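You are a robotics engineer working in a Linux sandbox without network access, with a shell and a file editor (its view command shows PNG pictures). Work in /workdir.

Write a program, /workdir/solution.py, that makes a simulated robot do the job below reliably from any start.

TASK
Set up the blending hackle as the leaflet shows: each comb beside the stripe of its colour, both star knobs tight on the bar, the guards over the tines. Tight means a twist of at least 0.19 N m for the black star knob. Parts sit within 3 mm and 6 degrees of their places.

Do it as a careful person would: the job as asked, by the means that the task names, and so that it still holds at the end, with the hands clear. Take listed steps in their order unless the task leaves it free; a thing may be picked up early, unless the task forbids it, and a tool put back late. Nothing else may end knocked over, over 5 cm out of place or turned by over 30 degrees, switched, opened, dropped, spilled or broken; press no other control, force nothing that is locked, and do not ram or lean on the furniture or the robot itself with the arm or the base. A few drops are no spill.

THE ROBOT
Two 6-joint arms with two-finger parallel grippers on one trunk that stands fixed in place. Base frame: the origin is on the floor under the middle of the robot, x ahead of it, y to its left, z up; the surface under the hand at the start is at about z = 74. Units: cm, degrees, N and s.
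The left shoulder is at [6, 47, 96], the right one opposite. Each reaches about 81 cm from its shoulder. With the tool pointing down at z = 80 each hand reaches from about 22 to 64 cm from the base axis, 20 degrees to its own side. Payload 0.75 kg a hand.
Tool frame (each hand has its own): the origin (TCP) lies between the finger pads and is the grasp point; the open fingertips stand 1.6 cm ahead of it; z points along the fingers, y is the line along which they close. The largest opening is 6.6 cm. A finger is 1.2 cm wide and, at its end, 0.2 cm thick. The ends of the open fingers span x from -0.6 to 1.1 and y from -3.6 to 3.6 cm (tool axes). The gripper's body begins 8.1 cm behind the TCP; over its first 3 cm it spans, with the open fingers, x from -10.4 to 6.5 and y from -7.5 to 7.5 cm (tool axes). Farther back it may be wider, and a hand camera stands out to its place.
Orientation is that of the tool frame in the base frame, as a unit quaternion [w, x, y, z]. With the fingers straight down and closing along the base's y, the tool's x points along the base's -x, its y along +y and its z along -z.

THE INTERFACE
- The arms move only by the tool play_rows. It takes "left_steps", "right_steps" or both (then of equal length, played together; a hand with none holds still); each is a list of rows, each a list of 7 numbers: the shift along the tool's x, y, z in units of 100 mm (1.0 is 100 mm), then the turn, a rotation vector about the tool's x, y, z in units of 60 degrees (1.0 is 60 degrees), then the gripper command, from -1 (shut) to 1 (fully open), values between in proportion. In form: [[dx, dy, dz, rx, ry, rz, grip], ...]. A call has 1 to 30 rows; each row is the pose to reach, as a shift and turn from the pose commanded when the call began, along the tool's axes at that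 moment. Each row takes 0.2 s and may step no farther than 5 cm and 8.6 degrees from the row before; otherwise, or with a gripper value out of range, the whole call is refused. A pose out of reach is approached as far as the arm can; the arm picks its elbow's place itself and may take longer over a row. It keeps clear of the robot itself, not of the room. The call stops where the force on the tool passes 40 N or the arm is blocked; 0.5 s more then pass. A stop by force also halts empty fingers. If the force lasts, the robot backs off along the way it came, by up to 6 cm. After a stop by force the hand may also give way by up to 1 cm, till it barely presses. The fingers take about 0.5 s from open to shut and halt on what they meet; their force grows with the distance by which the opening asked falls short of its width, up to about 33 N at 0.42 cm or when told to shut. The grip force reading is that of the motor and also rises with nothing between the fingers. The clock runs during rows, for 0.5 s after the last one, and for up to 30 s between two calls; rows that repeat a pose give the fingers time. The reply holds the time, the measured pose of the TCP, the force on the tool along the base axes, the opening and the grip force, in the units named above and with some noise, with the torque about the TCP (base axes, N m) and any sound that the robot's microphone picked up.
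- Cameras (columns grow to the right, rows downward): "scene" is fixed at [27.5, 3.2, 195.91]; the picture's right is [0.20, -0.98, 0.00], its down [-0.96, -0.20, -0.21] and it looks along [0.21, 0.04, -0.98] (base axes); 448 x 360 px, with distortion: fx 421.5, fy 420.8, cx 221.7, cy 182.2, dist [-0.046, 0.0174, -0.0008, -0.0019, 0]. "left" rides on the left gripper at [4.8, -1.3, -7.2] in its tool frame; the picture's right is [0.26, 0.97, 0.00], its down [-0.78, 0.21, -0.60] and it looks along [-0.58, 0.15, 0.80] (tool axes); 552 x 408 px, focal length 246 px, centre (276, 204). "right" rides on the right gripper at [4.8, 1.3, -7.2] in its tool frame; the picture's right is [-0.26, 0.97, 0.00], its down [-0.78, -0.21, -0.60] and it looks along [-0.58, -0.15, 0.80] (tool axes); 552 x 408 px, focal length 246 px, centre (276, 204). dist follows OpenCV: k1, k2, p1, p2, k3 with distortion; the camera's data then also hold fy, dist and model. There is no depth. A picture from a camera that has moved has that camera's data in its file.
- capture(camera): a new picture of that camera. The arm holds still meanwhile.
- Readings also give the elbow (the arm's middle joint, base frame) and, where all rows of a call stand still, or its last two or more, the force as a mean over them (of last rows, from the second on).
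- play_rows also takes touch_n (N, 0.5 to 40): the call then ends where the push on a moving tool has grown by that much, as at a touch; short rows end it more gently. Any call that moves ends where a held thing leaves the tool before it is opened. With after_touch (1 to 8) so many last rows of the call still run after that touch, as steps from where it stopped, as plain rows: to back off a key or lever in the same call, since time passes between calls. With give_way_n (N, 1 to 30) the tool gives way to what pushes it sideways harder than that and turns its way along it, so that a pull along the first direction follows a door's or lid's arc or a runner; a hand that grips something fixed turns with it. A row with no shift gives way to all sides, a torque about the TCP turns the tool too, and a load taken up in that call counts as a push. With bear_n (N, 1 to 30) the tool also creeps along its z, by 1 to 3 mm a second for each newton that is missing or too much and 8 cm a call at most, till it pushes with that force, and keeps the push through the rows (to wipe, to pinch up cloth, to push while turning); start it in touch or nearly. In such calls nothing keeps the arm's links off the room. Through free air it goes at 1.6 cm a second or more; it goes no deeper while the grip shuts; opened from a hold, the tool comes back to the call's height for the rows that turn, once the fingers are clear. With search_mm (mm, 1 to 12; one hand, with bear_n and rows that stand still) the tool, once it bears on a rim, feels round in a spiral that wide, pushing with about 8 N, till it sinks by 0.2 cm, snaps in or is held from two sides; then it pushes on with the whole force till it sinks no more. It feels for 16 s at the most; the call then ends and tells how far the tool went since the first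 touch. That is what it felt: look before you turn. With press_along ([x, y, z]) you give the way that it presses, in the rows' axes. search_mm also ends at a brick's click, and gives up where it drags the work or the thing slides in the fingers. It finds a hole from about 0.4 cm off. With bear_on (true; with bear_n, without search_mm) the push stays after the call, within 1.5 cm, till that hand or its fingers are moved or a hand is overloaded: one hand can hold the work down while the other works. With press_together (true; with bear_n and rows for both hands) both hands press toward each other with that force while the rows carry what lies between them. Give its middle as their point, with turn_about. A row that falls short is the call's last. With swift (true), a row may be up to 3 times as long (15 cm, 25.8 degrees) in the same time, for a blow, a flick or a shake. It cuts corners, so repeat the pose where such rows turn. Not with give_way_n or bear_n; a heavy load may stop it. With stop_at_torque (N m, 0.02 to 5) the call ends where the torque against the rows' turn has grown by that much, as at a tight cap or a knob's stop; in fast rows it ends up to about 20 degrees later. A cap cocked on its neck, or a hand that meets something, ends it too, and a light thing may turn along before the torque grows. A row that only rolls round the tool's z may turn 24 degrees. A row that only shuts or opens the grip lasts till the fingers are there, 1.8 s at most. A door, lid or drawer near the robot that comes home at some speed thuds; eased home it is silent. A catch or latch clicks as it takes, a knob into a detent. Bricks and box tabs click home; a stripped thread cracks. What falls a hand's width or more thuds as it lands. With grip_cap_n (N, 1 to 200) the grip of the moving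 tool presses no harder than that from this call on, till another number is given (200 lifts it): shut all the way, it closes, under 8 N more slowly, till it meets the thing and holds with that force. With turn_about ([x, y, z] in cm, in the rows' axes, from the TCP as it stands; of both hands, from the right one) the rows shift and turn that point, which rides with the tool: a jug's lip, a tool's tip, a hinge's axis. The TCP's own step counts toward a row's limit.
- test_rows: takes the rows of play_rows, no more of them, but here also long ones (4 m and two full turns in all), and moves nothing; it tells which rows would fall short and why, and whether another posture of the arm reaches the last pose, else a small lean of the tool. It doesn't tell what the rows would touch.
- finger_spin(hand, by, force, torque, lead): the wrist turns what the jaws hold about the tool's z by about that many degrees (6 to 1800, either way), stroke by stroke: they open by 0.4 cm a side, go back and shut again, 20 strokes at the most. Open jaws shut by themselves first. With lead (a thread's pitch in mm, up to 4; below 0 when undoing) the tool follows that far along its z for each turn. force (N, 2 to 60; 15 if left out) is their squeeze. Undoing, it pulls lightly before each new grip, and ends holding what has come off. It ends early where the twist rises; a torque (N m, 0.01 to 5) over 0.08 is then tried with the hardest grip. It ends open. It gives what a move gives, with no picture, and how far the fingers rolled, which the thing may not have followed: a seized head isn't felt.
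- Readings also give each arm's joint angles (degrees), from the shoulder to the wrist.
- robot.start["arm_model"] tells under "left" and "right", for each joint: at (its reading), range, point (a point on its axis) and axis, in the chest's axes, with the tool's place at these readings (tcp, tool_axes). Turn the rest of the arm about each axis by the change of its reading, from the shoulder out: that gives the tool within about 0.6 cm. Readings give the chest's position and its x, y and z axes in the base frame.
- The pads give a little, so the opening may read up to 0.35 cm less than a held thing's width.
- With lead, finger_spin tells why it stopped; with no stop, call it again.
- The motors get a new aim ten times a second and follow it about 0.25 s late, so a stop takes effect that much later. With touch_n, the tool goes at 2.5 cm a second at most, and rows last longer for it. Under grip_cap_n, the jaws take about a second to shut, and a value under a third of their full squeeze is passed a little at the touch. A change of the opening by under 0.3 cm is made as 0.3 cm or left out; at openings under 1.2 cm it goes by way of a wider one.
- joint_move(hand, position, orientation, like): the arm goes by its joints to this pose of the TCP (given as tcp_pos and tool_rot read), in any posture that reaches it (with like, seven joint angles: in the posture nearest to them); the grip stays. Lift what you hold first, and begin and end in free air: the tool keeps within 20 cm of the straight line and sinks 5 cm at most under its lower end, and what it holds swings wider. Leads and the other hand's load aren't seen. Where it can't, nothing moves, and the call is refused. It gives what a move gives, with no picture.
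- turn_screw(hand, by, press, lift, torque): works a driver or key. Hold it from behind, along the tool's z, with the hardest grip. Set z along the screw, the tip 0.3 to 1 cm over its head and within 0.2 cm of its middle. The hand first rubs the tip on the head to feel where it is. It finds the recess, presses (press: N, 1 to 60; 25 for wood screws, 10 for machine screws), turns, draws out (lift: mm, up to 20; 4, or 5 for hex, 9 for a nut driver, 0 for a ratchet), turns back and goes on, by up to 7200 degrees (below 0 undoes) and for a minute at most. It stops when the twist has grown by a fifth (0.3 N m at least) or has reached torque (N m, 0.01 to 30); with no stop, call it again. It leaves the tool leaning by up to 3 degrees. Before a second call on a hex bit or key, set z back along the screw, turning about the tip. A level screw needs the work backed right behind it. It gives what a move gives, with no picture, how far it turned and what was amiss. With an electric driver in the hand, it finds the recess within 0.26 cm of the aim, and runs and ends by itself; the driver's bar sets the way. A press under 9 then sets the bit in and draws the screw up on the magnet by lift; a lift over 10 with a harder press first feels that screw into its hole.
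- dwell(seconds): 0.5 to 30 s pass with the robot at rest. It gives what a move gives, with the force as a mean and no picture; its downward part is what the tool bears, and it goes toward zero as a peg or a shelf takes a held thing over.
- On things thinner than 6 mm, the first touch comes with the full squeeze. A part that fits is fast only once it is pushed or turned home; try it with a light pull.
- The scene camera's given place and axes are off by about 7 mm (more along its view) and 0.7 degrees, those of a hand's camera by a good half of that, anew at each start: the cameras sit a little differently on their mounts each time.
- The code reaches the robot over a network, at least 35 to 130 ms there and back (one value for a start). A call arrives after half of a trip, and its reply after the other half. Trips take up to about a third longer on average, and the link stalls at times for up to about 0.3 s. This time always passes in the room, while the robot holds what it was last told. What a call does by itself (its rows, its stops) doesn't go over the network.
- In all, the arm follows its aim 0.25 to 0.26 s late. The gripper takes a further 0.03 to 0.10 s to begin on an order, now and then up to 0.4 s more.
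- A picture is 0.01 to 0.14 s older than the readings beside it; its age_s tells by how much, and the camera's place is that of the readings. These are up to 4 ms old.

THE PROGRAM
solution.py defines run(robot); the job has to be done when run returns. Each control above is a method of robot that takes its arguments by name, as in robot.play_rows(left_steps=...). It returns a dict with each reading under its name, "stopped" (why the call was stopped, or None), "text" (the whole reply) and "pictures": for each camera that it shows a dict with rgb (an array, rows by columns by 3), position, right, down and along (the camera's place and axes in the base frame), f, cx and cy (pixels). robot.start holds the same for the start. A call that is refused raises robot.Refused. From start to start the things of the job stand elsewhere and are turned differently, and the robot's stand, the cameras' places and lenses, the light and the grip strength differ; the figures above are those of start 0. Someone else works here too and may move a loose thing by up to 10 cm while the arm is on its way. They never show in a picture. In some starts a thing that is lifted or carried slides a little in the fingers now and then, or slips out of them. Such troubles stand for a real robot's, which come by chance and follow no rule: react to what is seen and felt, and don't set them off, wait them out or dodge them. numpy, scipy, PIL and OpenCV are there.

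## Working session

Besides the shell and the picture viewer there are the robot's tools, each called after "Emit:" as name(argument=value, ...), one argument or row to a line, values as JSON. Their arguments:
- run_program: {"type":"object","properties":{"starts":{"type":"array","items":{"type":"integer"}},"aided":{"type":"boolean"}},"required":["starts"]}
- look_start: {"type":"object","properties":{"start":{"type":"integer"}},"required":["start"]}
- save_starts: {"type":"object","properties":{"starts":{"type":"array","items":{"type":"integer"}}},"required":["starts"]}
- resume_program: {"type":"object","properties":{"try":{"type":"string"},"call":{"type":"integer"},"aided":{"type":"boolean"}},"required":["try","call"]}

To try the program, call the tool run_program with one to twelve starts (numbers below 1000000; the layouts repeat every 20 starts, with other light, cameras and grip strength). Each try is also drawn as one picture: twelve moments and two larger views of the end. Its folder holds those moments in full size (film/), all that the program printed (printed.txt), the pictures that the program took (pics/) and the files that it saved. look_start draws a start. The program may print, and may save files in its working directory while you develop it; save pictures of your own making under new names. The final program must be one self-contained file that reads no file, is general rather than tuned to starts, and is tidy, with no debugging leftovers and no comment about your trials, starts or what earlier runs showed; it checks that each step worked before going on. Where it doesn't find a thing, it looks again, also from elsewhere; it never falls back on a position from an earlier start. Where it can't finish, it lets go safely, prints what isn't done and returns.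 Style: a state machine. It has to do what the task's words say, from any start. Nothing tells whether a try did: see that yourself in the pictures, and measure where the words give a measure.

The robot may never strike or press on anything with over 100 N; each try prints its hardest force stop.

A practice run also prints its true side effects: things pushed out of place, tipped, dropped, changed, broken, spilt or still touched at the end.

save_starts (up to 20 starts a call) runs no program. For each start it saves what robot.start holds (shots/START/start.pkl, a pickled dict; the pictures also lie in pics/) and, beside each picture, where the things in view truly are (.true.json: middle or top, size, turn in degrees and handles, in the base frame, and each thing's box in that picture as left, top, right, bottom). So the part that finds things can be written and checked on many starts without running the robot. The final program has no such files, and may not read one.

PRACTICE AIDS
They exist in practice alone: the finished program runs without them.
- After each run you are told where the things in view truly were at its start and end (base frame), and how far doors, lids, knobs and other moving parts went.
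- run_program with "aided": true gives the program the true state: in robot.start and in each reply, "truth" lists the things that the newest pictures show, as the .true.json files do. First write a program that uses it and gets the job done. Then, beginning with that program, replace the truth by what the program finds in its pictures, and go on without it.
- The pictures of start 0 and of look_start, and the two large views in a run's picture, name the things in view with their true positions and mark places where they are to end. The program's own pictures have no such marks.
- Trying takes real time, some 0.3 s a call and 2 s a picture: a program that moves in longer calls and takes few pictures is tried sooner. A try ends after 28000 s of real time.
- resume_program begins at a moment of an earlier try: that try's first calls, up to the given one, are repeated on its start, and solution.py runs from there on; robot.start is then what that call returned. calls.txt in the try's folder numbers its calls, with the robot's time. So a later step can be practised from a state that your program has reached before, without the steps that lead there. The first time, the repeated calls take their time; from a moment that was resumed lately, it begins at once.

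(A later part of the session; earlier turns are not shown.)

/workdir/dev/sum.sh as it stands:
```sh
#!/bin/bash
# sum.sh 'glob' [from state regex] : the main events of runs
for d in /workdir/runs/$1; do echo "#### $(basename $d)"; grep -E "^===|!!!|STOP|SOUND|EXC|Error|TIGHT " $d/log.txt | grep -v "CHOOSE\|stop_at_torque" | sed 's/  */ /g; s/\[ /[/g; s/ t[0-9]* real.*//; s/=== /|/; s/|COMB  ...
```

Emit:
run_program(
  starts=[708,709,711,712,713,715,716,718,719,724,730,737],
)

```text
start 708: the program ran to its end; ended at 1505 s after 834 calls; force stops 1, the hardest at 40 N; side effects: none; picture: runs/045_start708/film.png
truly, at the start (base frame, cm): hackle block middle [53.6, -5.8, 76.8], turned 3.0 degrees; fine blue comb middle [67.7, 33.2, 79.2], turned -132.0 degrees; fine blue comb middle [49.4, 28.3, 79.2], turned -177.0 degrees; fine blue comb middle [39.5, 19.0, 79.2], turned -71.0 degrees; fine blue comb middle [60.4, 20.8, 79.2], turned -140.0 degrees; coarse red comb middle [65.8, 28.8, 79.2], turned -173.0 degrees; coarse red comb middle [57.6, 32.4, 79.2], turned -45.0 degrees; coarse red comb middle [52.6, 22.9, 79.2], turned -146.0 degrees; coarse red comb middle [37.9, 31.3, 79.2], turned 80.0 degrees; clamp bar middle [53.3, -20.8, 75.9], turned -13.0 degrees; tine guard middle [56.6, -31.0, 76.6], turned -3.0 degrees; tine guard middle [56.3, -36.5, 76.6], turned -3.0 degrees; black star knob middle [42.5, -44.0, 75.5], turned -92.0 degrees; black star knob middle [51.0, -44.5, 75.5], turned -99.0 degrees; hackle comb tray middle [52.8, 27.8, 74.6], turned -96.0 degrees; hackle bar tray middle [56.5, -33.5, 74.6], turned -93.0 degrees
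truly, at the end (base frame, cm): hackle block middle [40.4, -1.4, 76.8], turned -89.0 degrees; fine blue comb middle [42.0, 5.4, 81.0], turned 91.0 degrees; fine blue comb middle [42.2, -3.6, 81.0], turned 91.0 degrees; fine blue comb middle [42.2, -8.1, 81.0], turned -89.0 degrees; fine blue comb middle [42.1, 0.9, 81.0], turned 91.0 degrees; coarse red comb middle [38.6, 5.4, 81.0], turned 91.0 degrees; coarse red comb middle [38.7, 0.8, 81.0], turned -89.0 degrees; coarse red comb middle [38.7, -3.7, 81.0], turned 91.0 degrees; coarse red comb middle [38.9, -8.2, 81.0], turned 91.0 degrees; clamp bar middle [40.5, -1.5, 78.2], turned 91.0 degrees; tine guard middle [38.7, -1.5, 85.0], turned 91.0 degrees; tine guard middle [42.1, -1.3, 85.0], turned 91.0 degrees; black star knob middle [40.2, 10.8, 79.7], turned 117.0 degrees; black star knob middle [40.7, -13.6, 79.7], turned 68.0 degrees; hackle comb tray middle [52.8, 27.8, 74.6], turned -96.0 degrees; hackle bar tray middle [56.5, -33.5, 74.6], turned -93.0 degrees
tighten: the knob is not tight yet
The hackle is set up.

start 709: the program ran to its end; ended at 1427 s after 760 calls; force stops 0; side effects: none; picture: runs/045_start709/film.png
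truly, at the start (base frame, cm): hackle block middle [42.4, 4.4, 76.8], turned -8.0 degrees; fine blue comb middle [57.4, 44.5, 79.2], turned 150.0 degrees; fine blue comb middle [47.4, 32.8, 79.2], turned -142.0 degrees; fine blue comb middle [29.3, 29.2, 79.2], turned 79.0 degrees; fine blue comb middle [50.3, 25.8, 79.2], turned -39.0 degrees; coarse red comb middle [53.2, 34.0, 79.2], turned 57.0 degrees; coarse red comb middle [46.4, 45.1, 79.2], turned 14.0 degrees; coarse red comb middle [35.2, 25.4, 79.2], turned -9.0 degrees; coarse red comb middle [32.4, 41.4, 79.2], turned -87.0 degrees; clamp bar middle [40.0, -25.1, 75.9], turned 1.0 degrees; tine guard middle [46.6, -32.8, 76.6], turned -2.0 degrees; tine guard middle [46.4, -38.3, 76.6], turned -2.0 degrees; black star knob middle [33.4, -44.2, 75.5], turned -69.0 degrees; black star knob middle [41.6, -42.9, 75.5], turned -32.0 degrees; hackle bar tray middle [46.5, -35.3, 74.6], turned -92.0 degrees; hackle comb tray middle [43.9, 34.9, 74.6], turned -87.0 degrees
truly, at the end (base frame, cm): hackle block middle [36.2, 3.7, 76.8], turned 70.0 degrees; fine blue comb middle [36.9, 10.6, 81.0], turned 70.0 degrees; fine blue comb middle [33.8, 2.1, 81.0], turned 70.0 degrees; fine blue comb middle [32.3, -2.1, 81.0], turned 70.0 degrees; fine blue comb middle [35.4, 6.4, 81.0], turned -110.0 degrees; coarse red comb middle [40.1, 9.4, 81.0], turned -110.0 degrees; coarse red comb middle [35.5, -3.2, 81.0], turned -110.0 degrees; clamp bar middle [36.3, 3.8, 78.2], turned 70.0 degrees; tine guard middle [34.6, 4.2, 85.0], turned 70.0 degrees; tine guard middle [37.8, 3.1, 85.0], turned 70.0 degrees; black star knob middle [40.4, 15.2, 79.7], turned 134.0 degrees; black star knob middle [31.9, -7.7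, 79.7], turned -3.0 degrees; hackle comb tray middle [43.9, 34.9, 74.6], turned -87.0 degrees; hackle bar tray middle [46.5, -35.3, 74.6], turned -92.0 degrees
tighten: the knob is not tight yet
The hackle is set up.

start 711: the program ran to its end; ended at 1499 s after 824 calls; force stops 0; side effects: none; picture: runs/045_start711/film.png
truly, at the start (base frame, cm): hackle block middle [41.7, -5.2, 76.8], turned -29.0 degrees; fine blue comb middle [51.2, 41.4, 79.2], turned 152.0 degrees; fine blue comb middle [41.4, 37.5, 79.2], turned 66.0 degrees; fine blue comb middle [36.9, 26.3, 79.2], turned 64.0 degrees; fine blue comb middle [51.3, 27.3, 79.2], turned 167.0 degrees; coarse red comb middle [48.5, 33.1, 79.2], turned 8.0 degrees; coarse red comb middle [38.1, 44.8, 79.2], turned 18.0 degrees; coarse red comb middle [45.5, 26.7, 79.2], turned 106.0 degrees; coarse red comb middle [31.6, 30.0, 79.2], turned -93.0 degrees; clamp bar middle [42.3, -26.5, 75.9], turned -5.0 degrees; tine guard middle [39.1, -32.4, 76.6], turned 1.0 degrees; tine guard middle [39.2, -37.9, 76.6], turned 1.0 degrees; black star knob middle [33.9, -46.0, 75.5], turned 120.0 degrees; black star knob middle [47.1, -42.3, 75.5], turned -111.0 degrees; hackle bar tray middle [39.2, -34.9, 74.6], turned -89.0 degrees; hackle comb tray middle [38.9, 35.0, 74.6], turned -83.0 degrees
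truly, at the end (base frame, cm): hackle block middle [34.9, -1.7, 76.8], turned -67.0 degrees; fine blue comb middle [35.6, 1.0, 81.0], turned 114.0 degrees; fine blue comb middle [39.1, -7.3, 81.0], turned -67.0 degrees; fine blue comb middle [37.4, -3.1, 81.0], turned 113.0 degrees; fine blue comb middle [33.8, 5.1, 81.0], turned 114.0 degrees; coarse red comb middle [30.6, 3.9, 81.0], turned -67.0 degrees; coarse red comb middle [34.2, -4.4, 81.0], turned -67.0 degrees; coarse red comb middle [32.4, -0.3, 81.0], turned 113.0 degrees; coarse red comb middle [36.0, -8.6, 81.0], turned -67.0 degrees; clamp bar middle [34.9, -1.7, 78.2], turned 113.0 degrees; tine guard middle [33.3, -2.3, 85.0], turned 113.0 degrees; tine guard middle [36.5, -1.2, 85.0], turned 113.0 degrees; black star knob middle [30.1, 9.5, 79.7], turned -21.0 degrees; black star knob middle [39.7, -12.9, 79.7], turned -44.0 degrees; hackle bar tray middle [39.2, -34.9, 74.6], turned -89.0 degrees; hackle comb tray middle [38.9, 35.0, 74.6], turned -83.0 degrees
The hackle is set up.

start 712: the program ran to its end; ended at 1406 s after 763 calls; force stops 1, the hardest at 58 N; side effects: none; picture: runs/045_start712/film.png
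truly, at the start (base frame, cm): hackle block middle [47.9, -4.6, 76.8], turned -148.0 degrees; fine blue comb middle [54.9, 39.2, 79.2], turned 40.0 degrees; fine blue comb middle [41.1, 27.9, 79.2], turned 21.0 degrees; fine blue comb middle [31.8, 23.3, 79.2], turned 48.0 degrees; fine blue comb middle [57.0, 25.8, 79.2], turned 136.0 degrees; coarse red comb middle [53.1, 31.3, 79.2], turned 130.0 degrees; coarse red comb middle [41.7, 36.1, 79.2], turned -118.0 degrees; coarse red comb middle [47.0, 25.2, 79.2], turned 82.0 degrees; coarse red comb middle [37.4, 34.1, 79.2], turned -94.0 degrees; clamp bar middle [41.4, -19.4, 74.6], turned -169.0 degrees; tine guard middle [47.5, -31.2, 76.6], turned -2.0 degrees; tine guard middle [44.5, -41.7, 76.6], turned -5.0 degrees; black star knob middle [29.5, -42.8, 75.5], turned 72.0 degrees; black star knob middle [35.3, -45.2, 75.5], turned -169.0 degrees; hackle comb tray middle [44.3, 29.3, 74.6], turned -90.0 degrees; hackle bar tray middle [44.7, -38.7, 74.6], turned -95.0 degrees
truly, at the end (base frame, cm): hackle block middle [37.7, -0.8, 76.8], turned -104.0 degrees; fine blue comb middle [40.0, 0.9, 81.0], turned -105.0 degrees; fine blue comb middle [38.8, -3.5, 81.0], turned -105.0 degrees; fine blue comb middle [37.7, -7.8, 81.0], turned 76.0 degrees; fine blue comb middle [41.1, 5.3, 81.0], turned 76.0 degrees; coarse red comb middle [37.8, 6.1, 81.0], turned 75.0 degrees; coarse red comb middle [35.6, -2.6, 81.0], turned 75.0 degrees; coarse red comb middle [36.6, 1.8, 81.0], turned 76.0 degrees; coarse red comb middle [34.4, -6.9, 81.0], turned -104.0 degrees; clamp bar middle [37.8, -0.8, 78.2], turned -104.0 degrees; tine guard middle [36.1, -0.5, 85.0], turned 75.0 degrees; tine guard middle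 [39.4, -1.3, 85.0], turned 76.0 degrees; black star knob middle [34.7, -12.7, 79.7], turned -179.0 degrees; hackle bar tray middle [44.7, -38.7, 74.6], turned -95.0 degrees; hackle comb tray middle [44.3, 29.3, 74.6], turned -90.0 degrees
The hackle is set up.

start 713: the program ran to its end; ended at 913 s after 522 calls; force stops 0; side effects: none; picture: runs/045_start713/film.png
truly, at the start (base frame, cm): hackle block middle [48.4, -13.9, 76.8], turned -178.0 degrees; fine blue comb middle [63.2, 37.5, 79.2], turned -172.0 degrees; fine blue comb middle [47.4, 31.0, 79.2], turned 32.0 degrees; fine blue comb middle [44.1, 21.2, 79.2], turned -19.0 degrees; fine blue comb middle [64.4, 24.2, 79.2], turned 74.0 degrees; coarse red comb middle [56.4, 25.5, 79.2], turned 159.0 degrees; coarse red comb middle [51.5, 36.8, 79.2], turned 100.0 degrees; coarse red comb middle [54.7, 18.9, 79.2], turned 67.0 degrees; coarse red comb middle [40.5, 29.7, 79.2], turned 16.0 degrees; clamp bar middle [45.2, -24.1, 75.9], turned -178.0 degrees; tine guard middle [48.1, -33.0, 76.6], turned 5.0 degrees; tine guard middle [48.6, -38.5, 76.6], turned 5.0 degrees; black star knob middle [43.4, -50.5, 75.1], turned -56.0 degrees; black star knob middle [57.4, -41.8, 75.5], turned 143.0 degrees; hackle bar tray middle [48.4, -35.5, 74.6], turned -85.0 degrees
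truly, at the end (base frame, cm): hackle block middle [38.7, -4.7, 76.8], turned 106.0 degrees; fine blue comb middle [36.5, -3.0, 81.0], turned 106.0 degrees; fine blue comb middle [39.0, -11.7, 81.0], turned -74.0 degrees; fine blue comb middle [37.8, -7.3, 81.0], turned -73.0 degrees; fine blue comb middle [35.2, 1.4, 81.0], turned 107.0 degrees; coarse red comb middle [39.8, -2.0, 81.0], turned 106.0 degrees; coarse red comb middle [41.0, -6.3, 81.0], turned 107.0 degrees; coarse red comb middle [38.4, 2.3, 81.0], turned 106.0 degrees; coarse red comb middle [42.3, -10.6, 81.0], turned -73.0 degrees; clamp bar middle [57.4, -7.6, 74.6], turned -76.0 degrees; tine guard middle [48.2, -33.4, 76.6], turned 5.0 degrees; tine guard middle [48.7, -38.9, 76.6], turned 5.0 degrees; black star knob middle [43.3, -50.6, 75.1], turned -55.0 degrees; black star knob middle [35.7, 51.9, 74.9], turned 135.0 degrees; hackle comb tray middle [49.5, 26.4, 74.6], turned -87.0 degrees; hackle bar tray middle [48.4, -36.0, 74.6], turned -85.0 degrees
bar: the fingers can't get at the bar
bar: the fingers can't get at the bar
bar: the fingers can't get at the bar
bar: the fingers can't get at the bar
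bar: the fingers can't get at the bar
bar: the fingers can't get at the bar
bar: the fingers can't get at the bar
bar: the fingers can't get at the bar
bar: the fingers can't get at the bar
bar: the fingers can't get at the bar

start 715: the program ran to its end; ended at 1631 s after 890 calls; force stops 0; side effects: none; picture: runs/045_start715/film.png
truly, at the start (base frame, cm): hackle block middle [41.9, -11.7, 76.8], turned -15.0 degrees; fine blue comb middle [57.1, 32.7, 79.2], turned -27.0 degrees; fine blue comb middle [45.9, 29.5, 79.2], turned 137.0 degrees; fine blue comb middle [33.0, 20.6, 79.2], turned 154.0 degrees; fine blue comb middle [56.1, 22.5, 79.2], turned 123.0 degrees; coarse red comb middle [51.3, 25.2, 79.2], turned 68.0 degrees; coarse red comb middle [41.9, 39.7, 79.2], turned -39.0 degrees; coarse red comb middle [44.5, 19.4, 79.2], turned -85.0 degrees; coarse red comb middle [34.0, 28.8, 79.2], turned -26.0 degrees; clamp bar middle [39.9, -28.7, 75.9], turned 15.0 degrees; tine guard middle [45.4, -35.8, 76.6], turned 1.0 degrees; tine guard middle [50.9, -40.5, 76.5], turned -8.0 degrees; black star knob middle [31.6, -47.3, 75.5], turned 153.0 degrees; black star knob middle [47.1, -47.9, 75.5], turned -91.0 degrees; hackle bar tray middle [45.5, -38.3, 74.6], turned -89.0 degrees; hackle comb tray middle [43.3, 30.1, 74.6], turned -99.0 degrees
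truly, at the end (base frame, cm): hackle block middle [37.5, -4.5, 76.8], turned -71.0 degrees; fine blue comb middle [38.4, -1.8, 81.0], turned -71.0 degrees; fine blue comb middle [41.4, -10.3, 81.0], turned 109.0 degrees; fine blue comb middle [39.9, -6.1, 81.0], turned 109.0 degrees; fine blue comb middle [36.9, 2.4, 81.0], turned 109.0 degrees; coarse red comb middle [33.7, 1.4, 81.0], turned 109.0 degrees; coarse red comb middle [38.1, -11.4, 81.0], turned -71.0 degrees; coarse red comb middle [35.2, -3.0, 81.0], turned -71.0 degrees; coarse red comb middle [36.6, -7.1, 81.0], turned -71.0 degrees; clamp bar middle [37.6, -4.5, 78.2], turned 109.0 degrees; tine guard middle [39.1, -3.8, 85.0], turned 109.0 degrees; tine guard middle [35.9, -5.0, 85.0], turned 109.0 degrees; black star knob middle [33.5, 7.0, 79.7], turned -35.0 degrees; black star knob middle [41.5, -16.0, 79.7], turned 54.0 degrees; hackle comb tray middle [43.3, 30.1, 74.6], turned -99.0 degrees; hackle bar tray middle [45.5, -38.3, 74.6], turned -89.0 degrees
bar: the right arm was stopped: stopped in row 4 (right hand): the held thing left the tool; the commanded pose is now the measured one
The hackle is set up.

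start 716: the program ran to its end; ended at 1512 s after 853 calls; force stops 0; side effects: none; picture: runs/045_start716/film.png
truly, at the start (base frame, cm): hackle block middle [47.6, 3.4, 76.8], turned 15.0 degrees; fine blue comb middle [60.5, 39.8, 79.2], turned 145.0 degrees; fine blue comb middle [45.3, 35.6, 79.2], turned 175.0 degrees; fine blue comb middle [42.0, 26.2, 79.2], turned 111.0 degrees; fine blue comb middle [57.9, 27.2, 79.2], turned 159.0 degrees; coarse red comb middle [56.6, 33.3, 79.2], turned -99.0 degrees; coarse red comb middle [54.0, 38.5, 79.2], turned -1.0 degrees; coarse red comb middle [49.9, 24.6, 79.2], turned 167.0 degrees; coarse red comb middle [33.9, 35.0, 79.2], turned 129.0 degrees; clamp bar middle [46.4, -21.6, 75.9], turned 7.0 degrees; tine guard middle [48.8, -27.5, 76.6], turned 5.0 degrees; tine guard middle [47.7, -33.0, 76.6], turned 7.0 degrees; black star knob middle [33.1, -43.0, 75.5], turned -5.0 degrees; black star knob middle [50.2, -40.4, 75.5], turned 45.0 degrees; hackle comb tray middle [47.6, 34.4, 74.6], turned -97.0 degrees; hackle bar tray middle [47.4, -30.0, 74.6], turned -83.0 degrees
truly, at the end (base frame, cm): hackle block middle [39.0, 2.6, 76.8], turned 76.0 degrees; fine blue comb middle [37.9, 5.2, 81.0], turned 77.0 degrees; fine blue comb middle [35.8, -3.6, 81.0], turned 76.0 degrees; fine blue comb middle [36.8, 0.8, 81.0], turned 77.0 degrees; fine blue comb middle [38.9, 9.5, 81.0], turned 76.0 degrees; coarse red comb middle [42.2, 8.7, 81.0], turned -104.0 degrees; coarse red comb middle [40.1, 0.0, 81.0], turned -104.0 degrees; coarse red comb middle [39.1, -4.3, 81.0], turned 77.0 degrees; clamp bar middle [39.1, 2.7, 78.2], turned 76.0 degrees; tine guard middle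 [37.3, 2.9, 85.0], turned 76.0 degrees; tine guard middle [40.6, 2.2, 85.0], turned 76.0 degrees; black star knob middle [41.8, 14.5, 79.7], turned -56.0 degrees; black star knob middle [36.1, -9.2, 79.7], turned 176.0 degrees; hackle bar tray middle [47.3, -29.9, 74.6], turned -84.0 degrees; hackle comb tray middle [47.6, 34.4, 74.6], turned -97.0 degrees
The hackle is set up.

start 718: the program ran to its end; ended at 1551 s after 873 calls; force stops 1, the hardest at 40 N; side effects: none; picture: runs/045_start718/film.png
truly, at the start (base frame, cm): hackle block middle [51.3, 4.1, 76.8], turned -21.0 degrees; fine blue comb middle [66.6, 39.7, 79.2], turned 105.0 degrees; fine blue comb middle [53.3, 31.9, 79.2], turned -90.0 degrees; fine blue comb middle [41.9, 21.4, 79.2], turned 149.0 degrees; fine blue comb middle [58.5, 23.5, 79.2], turned 96.0 degrees; coarse red comb middle [59.9, 28.9, 79.2], turned 2.0 degrees; coarse red comb middle [56.4, 37.3, 79.2], turned 69.0 degrees; coarse red comb middle [53.2, 24.4, 79.2], turned -92.0 degrees; coarse red comb middle [42.1, 32.7, 79.2], turned 111.0 degrees; clamp bar middle [53.2, -24.0, 75.9], turned 0.0 degrees; tine guard middle [53.2, -30.0, 76.6], turned 0.0 degrees; tine guard middle [57.3, -35.8, 76.4], turned 163.0 degrees; black star knob middle [39.1, -37.4, 75.5], turned 66.0 degrees; black star knob middle [57.7, -43.7, 75.5], turned -43.0 degrees; hackle comb tray middle [53.3, 31.9, 74.6], turned -91.0 degrees; hackle bar tray middle [53.2, -32.5, 74.6], turned -90.0 degrees
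truly, at the end (base frame, cm): hackle block middle [40.8, -1.8, 76.8], turned -84.0 degrees; fine blue comb middle [41.8, 5.1, 81.0], turned 96.0 degrees; fine blue comb middle [43.2, -8.4, 81.0], turned 96.0 degrees; fine blue comb middle [42.7, -3.9, 81.0], turned 96.0 degrees; fine blue comb middle [42.3, 0.6, 81.0], turned 96.0 degrees; coarse red comb middle [38.4, 4.7, 81.0], turned -84.0 degrees; coarse red comb middle [39.3, -4.2, 81.0], turned -84.0 degrees; coarse red comb middle [38.9, 0.3, 81.0], turned -85.0 degrees; coarse red comb middle [39.7, -8.6, 81.0], turned 96.0 degrees; clamp bar middle [40.9, -1.8, 78.2], turned 96.0 degrees; tine guard middle [42.5, -1.7, 85.0], turned 96.0 degrees; tine guard middle [39.1, -2.0, 85.0], turned -84.0 degrees; black star knob middle [39.6, 10.4, 79.7], turned -34.0 degrees; black star knob middle [42.0, -13.9, 79.7], turned 113.0 degrees; hackle comb tray middle [53.3, 31.9, 74.6], turned -91.0 degrees; hackle bar tray middle [53.2, -32.5, 74.6], turned -90.0 degrees
stage: the knob is not where it was
The hackle is set up.

start 719: the program ran to its end; ended at 1466 s after 810 calls; force stops 0; side effects: none; picture: runs/045_start719/film.png
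truly, at the start (base frame, cm): hackle block middle [47.0, -6.4, 76.8], turned -155.0 degrees; fine blue comb middle [62.7, 39.8, 79.2], turned -36.0 degrees; fine blue comb middle [52.4, 33.4, 79.2], turned 171.0 degrees; fine blue comb middle [34.4, 23.4, 79.2], turned 153.0 degrees; fine blue comb middle [61.9, 22.0, 79.2], turned 59.0 degrees; coarse red comb middle [61.5, 32.9, 79.2], turned 173.0 degrees; coarse red comb middle [53.0, 38.1, 79.2], turned -121.0 degrees; coarse red comb middle [50.6, 27.3, 79.2], turned 14.0 degrees; coarse red comb middle [33.8, 30.0, 79.2], turned -42.0 degrees; clamp bar middle [57.3, -26.4, 75.9], turned -175.0 degrees; tine guard middle [51.0, -31.5, 76.6], turned 4.0 degrees; tine guard middle [51.4, -37.0, 76.6], turned 4.0 degrees; black star knob middle [47.2, -44.8, 75.5], turned -19.0 degrees; black star knob middle [58.7, -44.4, 75.5], turned 112.0 degrees; hackle bar tray middle [51.2, -34.0, 74.6], turned -86.0 degrees
truly, at the end (base frame, cm): hackle block middle [38.4, 1.7, 76.8], turned -105.0 degrees; fine blue comb middle [40.6, 3.4, 81.0], turned -105.0 degrees; fine blue comb middle [39.4, -0.9, 81.0], turned 75.0 degrees; fine blue comb middle [38.2, -5.3, 81.0], turned 75.0 degrees; fine blue comb middle [41.8, 7.7, 81.0], turned 75.0 degrees; coarse red comb middle [38.5, 8.6, 81.0], turned 75.0 degrees; coarse red comb middle [36.1, 0.0, 81.0], turned 75.0 degrees; coarse red comb middle [37.3, 4.2, 81.0], turned -105.0 degrees; coarse red comb middle [35.0, -4.4, 81.0], turned -105.0 degrees; clamp bar middle [38.3, 1.7, 78.2], turned -105.0 degrees; tine guard middle [36.7, 2.0, 85.0], turned 75.0 degrees; tine guard middle [40.0, 1.2, 85.0], turned 75.0 degrees; black star knob middle [41.5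, 13.5, 79.7], turned 114.0 degrees; black star knob middle [35.2, -10.1, 79.7], turned -113.0 degrees; hackle comb tray middle [48.1, 32.6, 74.6], turned -93.0 degrees; hackle bar tray middle [51.2, -34.0, 74.6], turned -86.0 degrees
tighten: the knob is not tight yet
The hackle is set up.

start 724: the program ran to its end; ended at 2121 s after 1417 calls; force stops 1, the hardest at 40 N; side effects: hackle comb2 is still touched; picture: runs/045_start724/film.png
truly, at the start (base frame, cm): hackle block middle [51.9, 5.6, 76.8], turned -14.0 degrees; fine blue comb middle [55.2, 42.9, 79.2], turned -180.0 degrees; fine blue comb middle [50.8, 35.3, 79.2], turned -119.0 degrees; fine blue comb middle [32.5, 29.4, 79.2], turned 96.0 degrees; fine blue comb middle [60.4, 24.7, 79.2], turned -18.0 degrees; coarse red comb middle [59.1, 29.9, 79.2], turned -44.0 degrees; coarse red comb middle [40.7, 40.0, 79.2], turned -163.0 degrees; coarse red comb middle [41.6, 24.5, 79.2], turned 84.0 degrees; coarse red comb middle [35.0, 35.3, 79.2], turned 89.0 degrees; clamp bar middle [52.6, -23.1, 75.9], turned 11.0 degrees; tine guard middle [49.2, -31.1, 76.6], turned -6.0 degrees; tine guard middle [43.5, -35.9, 76.5], turned 178.0 degrees; black star knob middle [34.4, -47.6, 75.3], turned -178.0 degrees; black star knob middle [45.5, -42.7, 75.5], turned -156.0 degrees; hackle comb tray middle [46.7, 32.0, 74.6], turned -93.0 degrees; hackle bar tray middle [48.9, -33.6, 74.6], turned -96.0 degrees
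truly, at the end (base frame, cm): hackle block middle [49.7, 6.2, 76.8], turned -18.0 degrees; fine blue comb middle [55.2, 42.9, 79.2], turned -180.0 degrees; fine blue comb middle [50.8, 35.2, 79.2], turned -119.0 degrees; fine blue comb middle [56.7, 6.6, 83.6], turned 161.0 degrees; fine blue comb middle [60.5, 24.7, 79.2], turned -18.0 degrees; coarse red comb middle [59.1, 29.9, 79.2], turned -44.0 degrees; coarse red comb middle [40.7, 40.0, 79.2], turned -163.0 degrees; coarse red comb middle [42.6, 23.2, 79.2], turned 77.0 degrees; coarse red comb middle [35.0, 35.3, 79.2], turned 89.0 degrees; clamp bar middle [52.6, -23.1, 75.9], turned 11.0 degrees; tine guard middle [49.2, -31.1, 76.6], turned -6.0 degrees; tine guard middle [43.5, -35.9, 76.5], turned 178.0 degrees; black star knob middle [34.4, -47.6, 75.3], turned -178.0 degrees; black star knob middle [34.7, 51.8, 74.9], turned -135.0 degrees; hackle leaflet middle [84.6, 2.6, 87.3], turned -86.0 degrees; hackle comb tray middle [46.7, 32.0, 74.6], turned -93.0 degrees
comb: the blue comb does not go into its place
comb: the blue comb does not go into its place
comb: the blue comb does not go into its place
comb: the blue comb does not go into its place
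comb: the blue comb does not go into its place
comb: the blue comb does not go into its place
comb: the blue comb does not go into its place
comb: the left arm was stopped: stopped in row 7 (left hand): the force on the tool passed its limit at 40 N (the readings are from after the stop); the commanded pose is now the measured one
comb: the blue comb does not go into its place
comb: the blue comb does not go into its place

start 730: the program ran to its end; ended at 1739 s after 904 calls; force stops 1, the hardest at 40 N; side effects: none; picture: runs/045_start730/film.png
truly, at the start (base frame, cm): hackle block middle [56.8, -4.6, 76.8], turned 20.0 degrees; fine blue comb middle [58.3, 41.0, 79.2], turned -96.0 degrees; fine blue comb middle [51.2, 29.1, 79.2], turned -96.0 degrees; fine blue comb middle [39.5, 25.7, 79.2], turned 141.0 degrees; fine blue comb middle [63.1, 21.8, 79.2], turned -32.0 degrees; coarse red comb middle [66.2, 36.4, 79.2], turned 95.0 degrees; coarse red comb middle [48.1, 41.1, 79.2], turned 172.0 degrees; coarse red comb middle [55.6, 23.8, 79.2], turned -88.0 degrees; coarse red comb middle [39.2, 31.0, 79.2], turned -143.0 degrees; clamp bar middle [54.6, -24.2, 75.9], turned -5.0 degrees; tine guard middle [54.1, -30.2, 76.6], turned -5.0 degrees; tine guard middle [53.7, -35.7, 76.6], turned -5.0 degrees; black star knob middle [47.2, -46.4, 75.1], turned -12.0 degrees; black star knob middle [59.5, -43.5, 75.5], turned 128.0 degrees; hackle bar tray middle [53.9, -32.7, 74.6], turned -95.0 degrees
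truly, at the end (base frame, cm): hackle block middle [41.0, 0.0, 76.8], turned -93.0 degrees; fine blue comb middle [42.8, 2.1, 81.0], turned -93.0 degrees; fine blue comb middle [42.4, -6.8, 81.0], turned -93.0 degrees; fine blue comb middle [42.6, -2.4, 81.0], turned 88.0 degrees; fine blue comb middle [43.0, 6.6, 81.0], turned -93.0 degrees; coarse red comb middle [39.7, 6.8, 81.0], turned 87.0 degrees; coarse red comb middle [39.2, -2.2, 81.0], turned 88.0 degrees; coarse red comb middle [39.4, 2.3, 81.0], turned -93.0 degrees; coarse red comb middle [39.0, -6.8, 81.0], turned 87.0 degrees; clamp bar middle [41.1, 0.0, 78.2], turned 87.0 degrees; tine guard middle [39.3, 0.0, 85.0], turned 87.0 degrees; tine guard middle [42.7, 0.0, 85.0], turned 88.0 degrees; black star knob middle [41.6, 12.2, 79.7], turned -63.0 degrees; black star knob middle [40.5, -12.2, 79.7], turned -90.0 degrees; hackle comb tray middle [51.7, 31.9, 74.6], turned -93.0 degrees; hackle bar tray middle [53.9, -32.7, 74.6], turned -95.0 degrees
stage: the knob lies otherwise than it seemed
The hackle is set up.

start 737: the program ran to its end; ended at 1473 s after 862 calls; force stops 0; side effects: none; picture: runs/045_start737/film.png
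truly, at the start (base frame, cm): hackle block middle [53.4, -10.8, 76.8], turned 49.0 degrees; fine blue comb middle [68.4, 33.2, 79.2], turned -82.0 degrees; fine blue comb middle [53.4, 26.2, 79.2], turned -86.0 degrees; fine blue comb middle [50.4, 19.3, 79.2], turned -108.0 degrees; fine blue comb middle [66.4, 22.8, 79.2], turned -58.0 degrees; coarse red comb middle [60.0, 27.2, 79.2], turned 115.0 degrees; coarse red comb middle [56.9, 33.6, 79.2], turned 14.0 degrees; coarse red comb middle [57.2, 18.2, 79.2], turned -86.0 degrees; clamp bar middle [57.5, -35.4, 75.9], turned 178.0 degrees; tine guard middle [54.3, -42.5, 76.6], turned -11.0 degrees; tine guard middle [49.3, -46.8, 76.4], turned -23.0 degrees; black star knob middle [36.9, -50.8, 75.5], turned 19.0 degrees; black star knob middle [54.5, -55.1, 75.5], turned -160.0 degrees; hackle comb tray middle [53.4, 26.2, 74.6], turned -87.0 degrees
truly, at the end (base frame, cm): hackle block middle [39.1, -4.4, 76.8], turned 92.0 degrees; fine blue comb middle [37.3, -2.2, 81.0], turned -88.0 degrees; fine blue comb middle [37.6, -11.2, 81.0], turned -88.0 degrees; fine blue comb middle [37.5, -6.7, 81.0], turned -88.0 degrees; fine blue comb middle [37.2, 2.3, 81.0], turned -88.0 degrees; coarse red comb middle [40.7, -2.1, 81.0], turned 92.0 degrees; coarse red comb middle [40.8, -6.5, 81.0], turned -88.0 degrees; coarse red comb middle [40.6, 2.4, 81.0], turned -88.0 degrees; coarse red comb middle [41.0, -11.1, 81.0], turned 92.0 degrees; clamp bar middle [39.1, -4.4, 78.2], turned -88.0 degrees; tine guard middle [37.4, -4.5, 85.0], turned 92.0 degrees; tine guard middle [40.8, -4.4, 85.0], turned 92.0 degrees; black star knob middle [38.6, 7.8, 79.7], turned -42.0 degrees; black star knob middle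 [39.5, -16.6, 79.7], turned -28.0 degrees; hackle comb tray middle [53.8, 26.2, 74.6], turned -87.0 degrees; hackle bar tray middle [53.8, -44.9, 74.6], turned -101.0 degrees
The hackle is set up.
```

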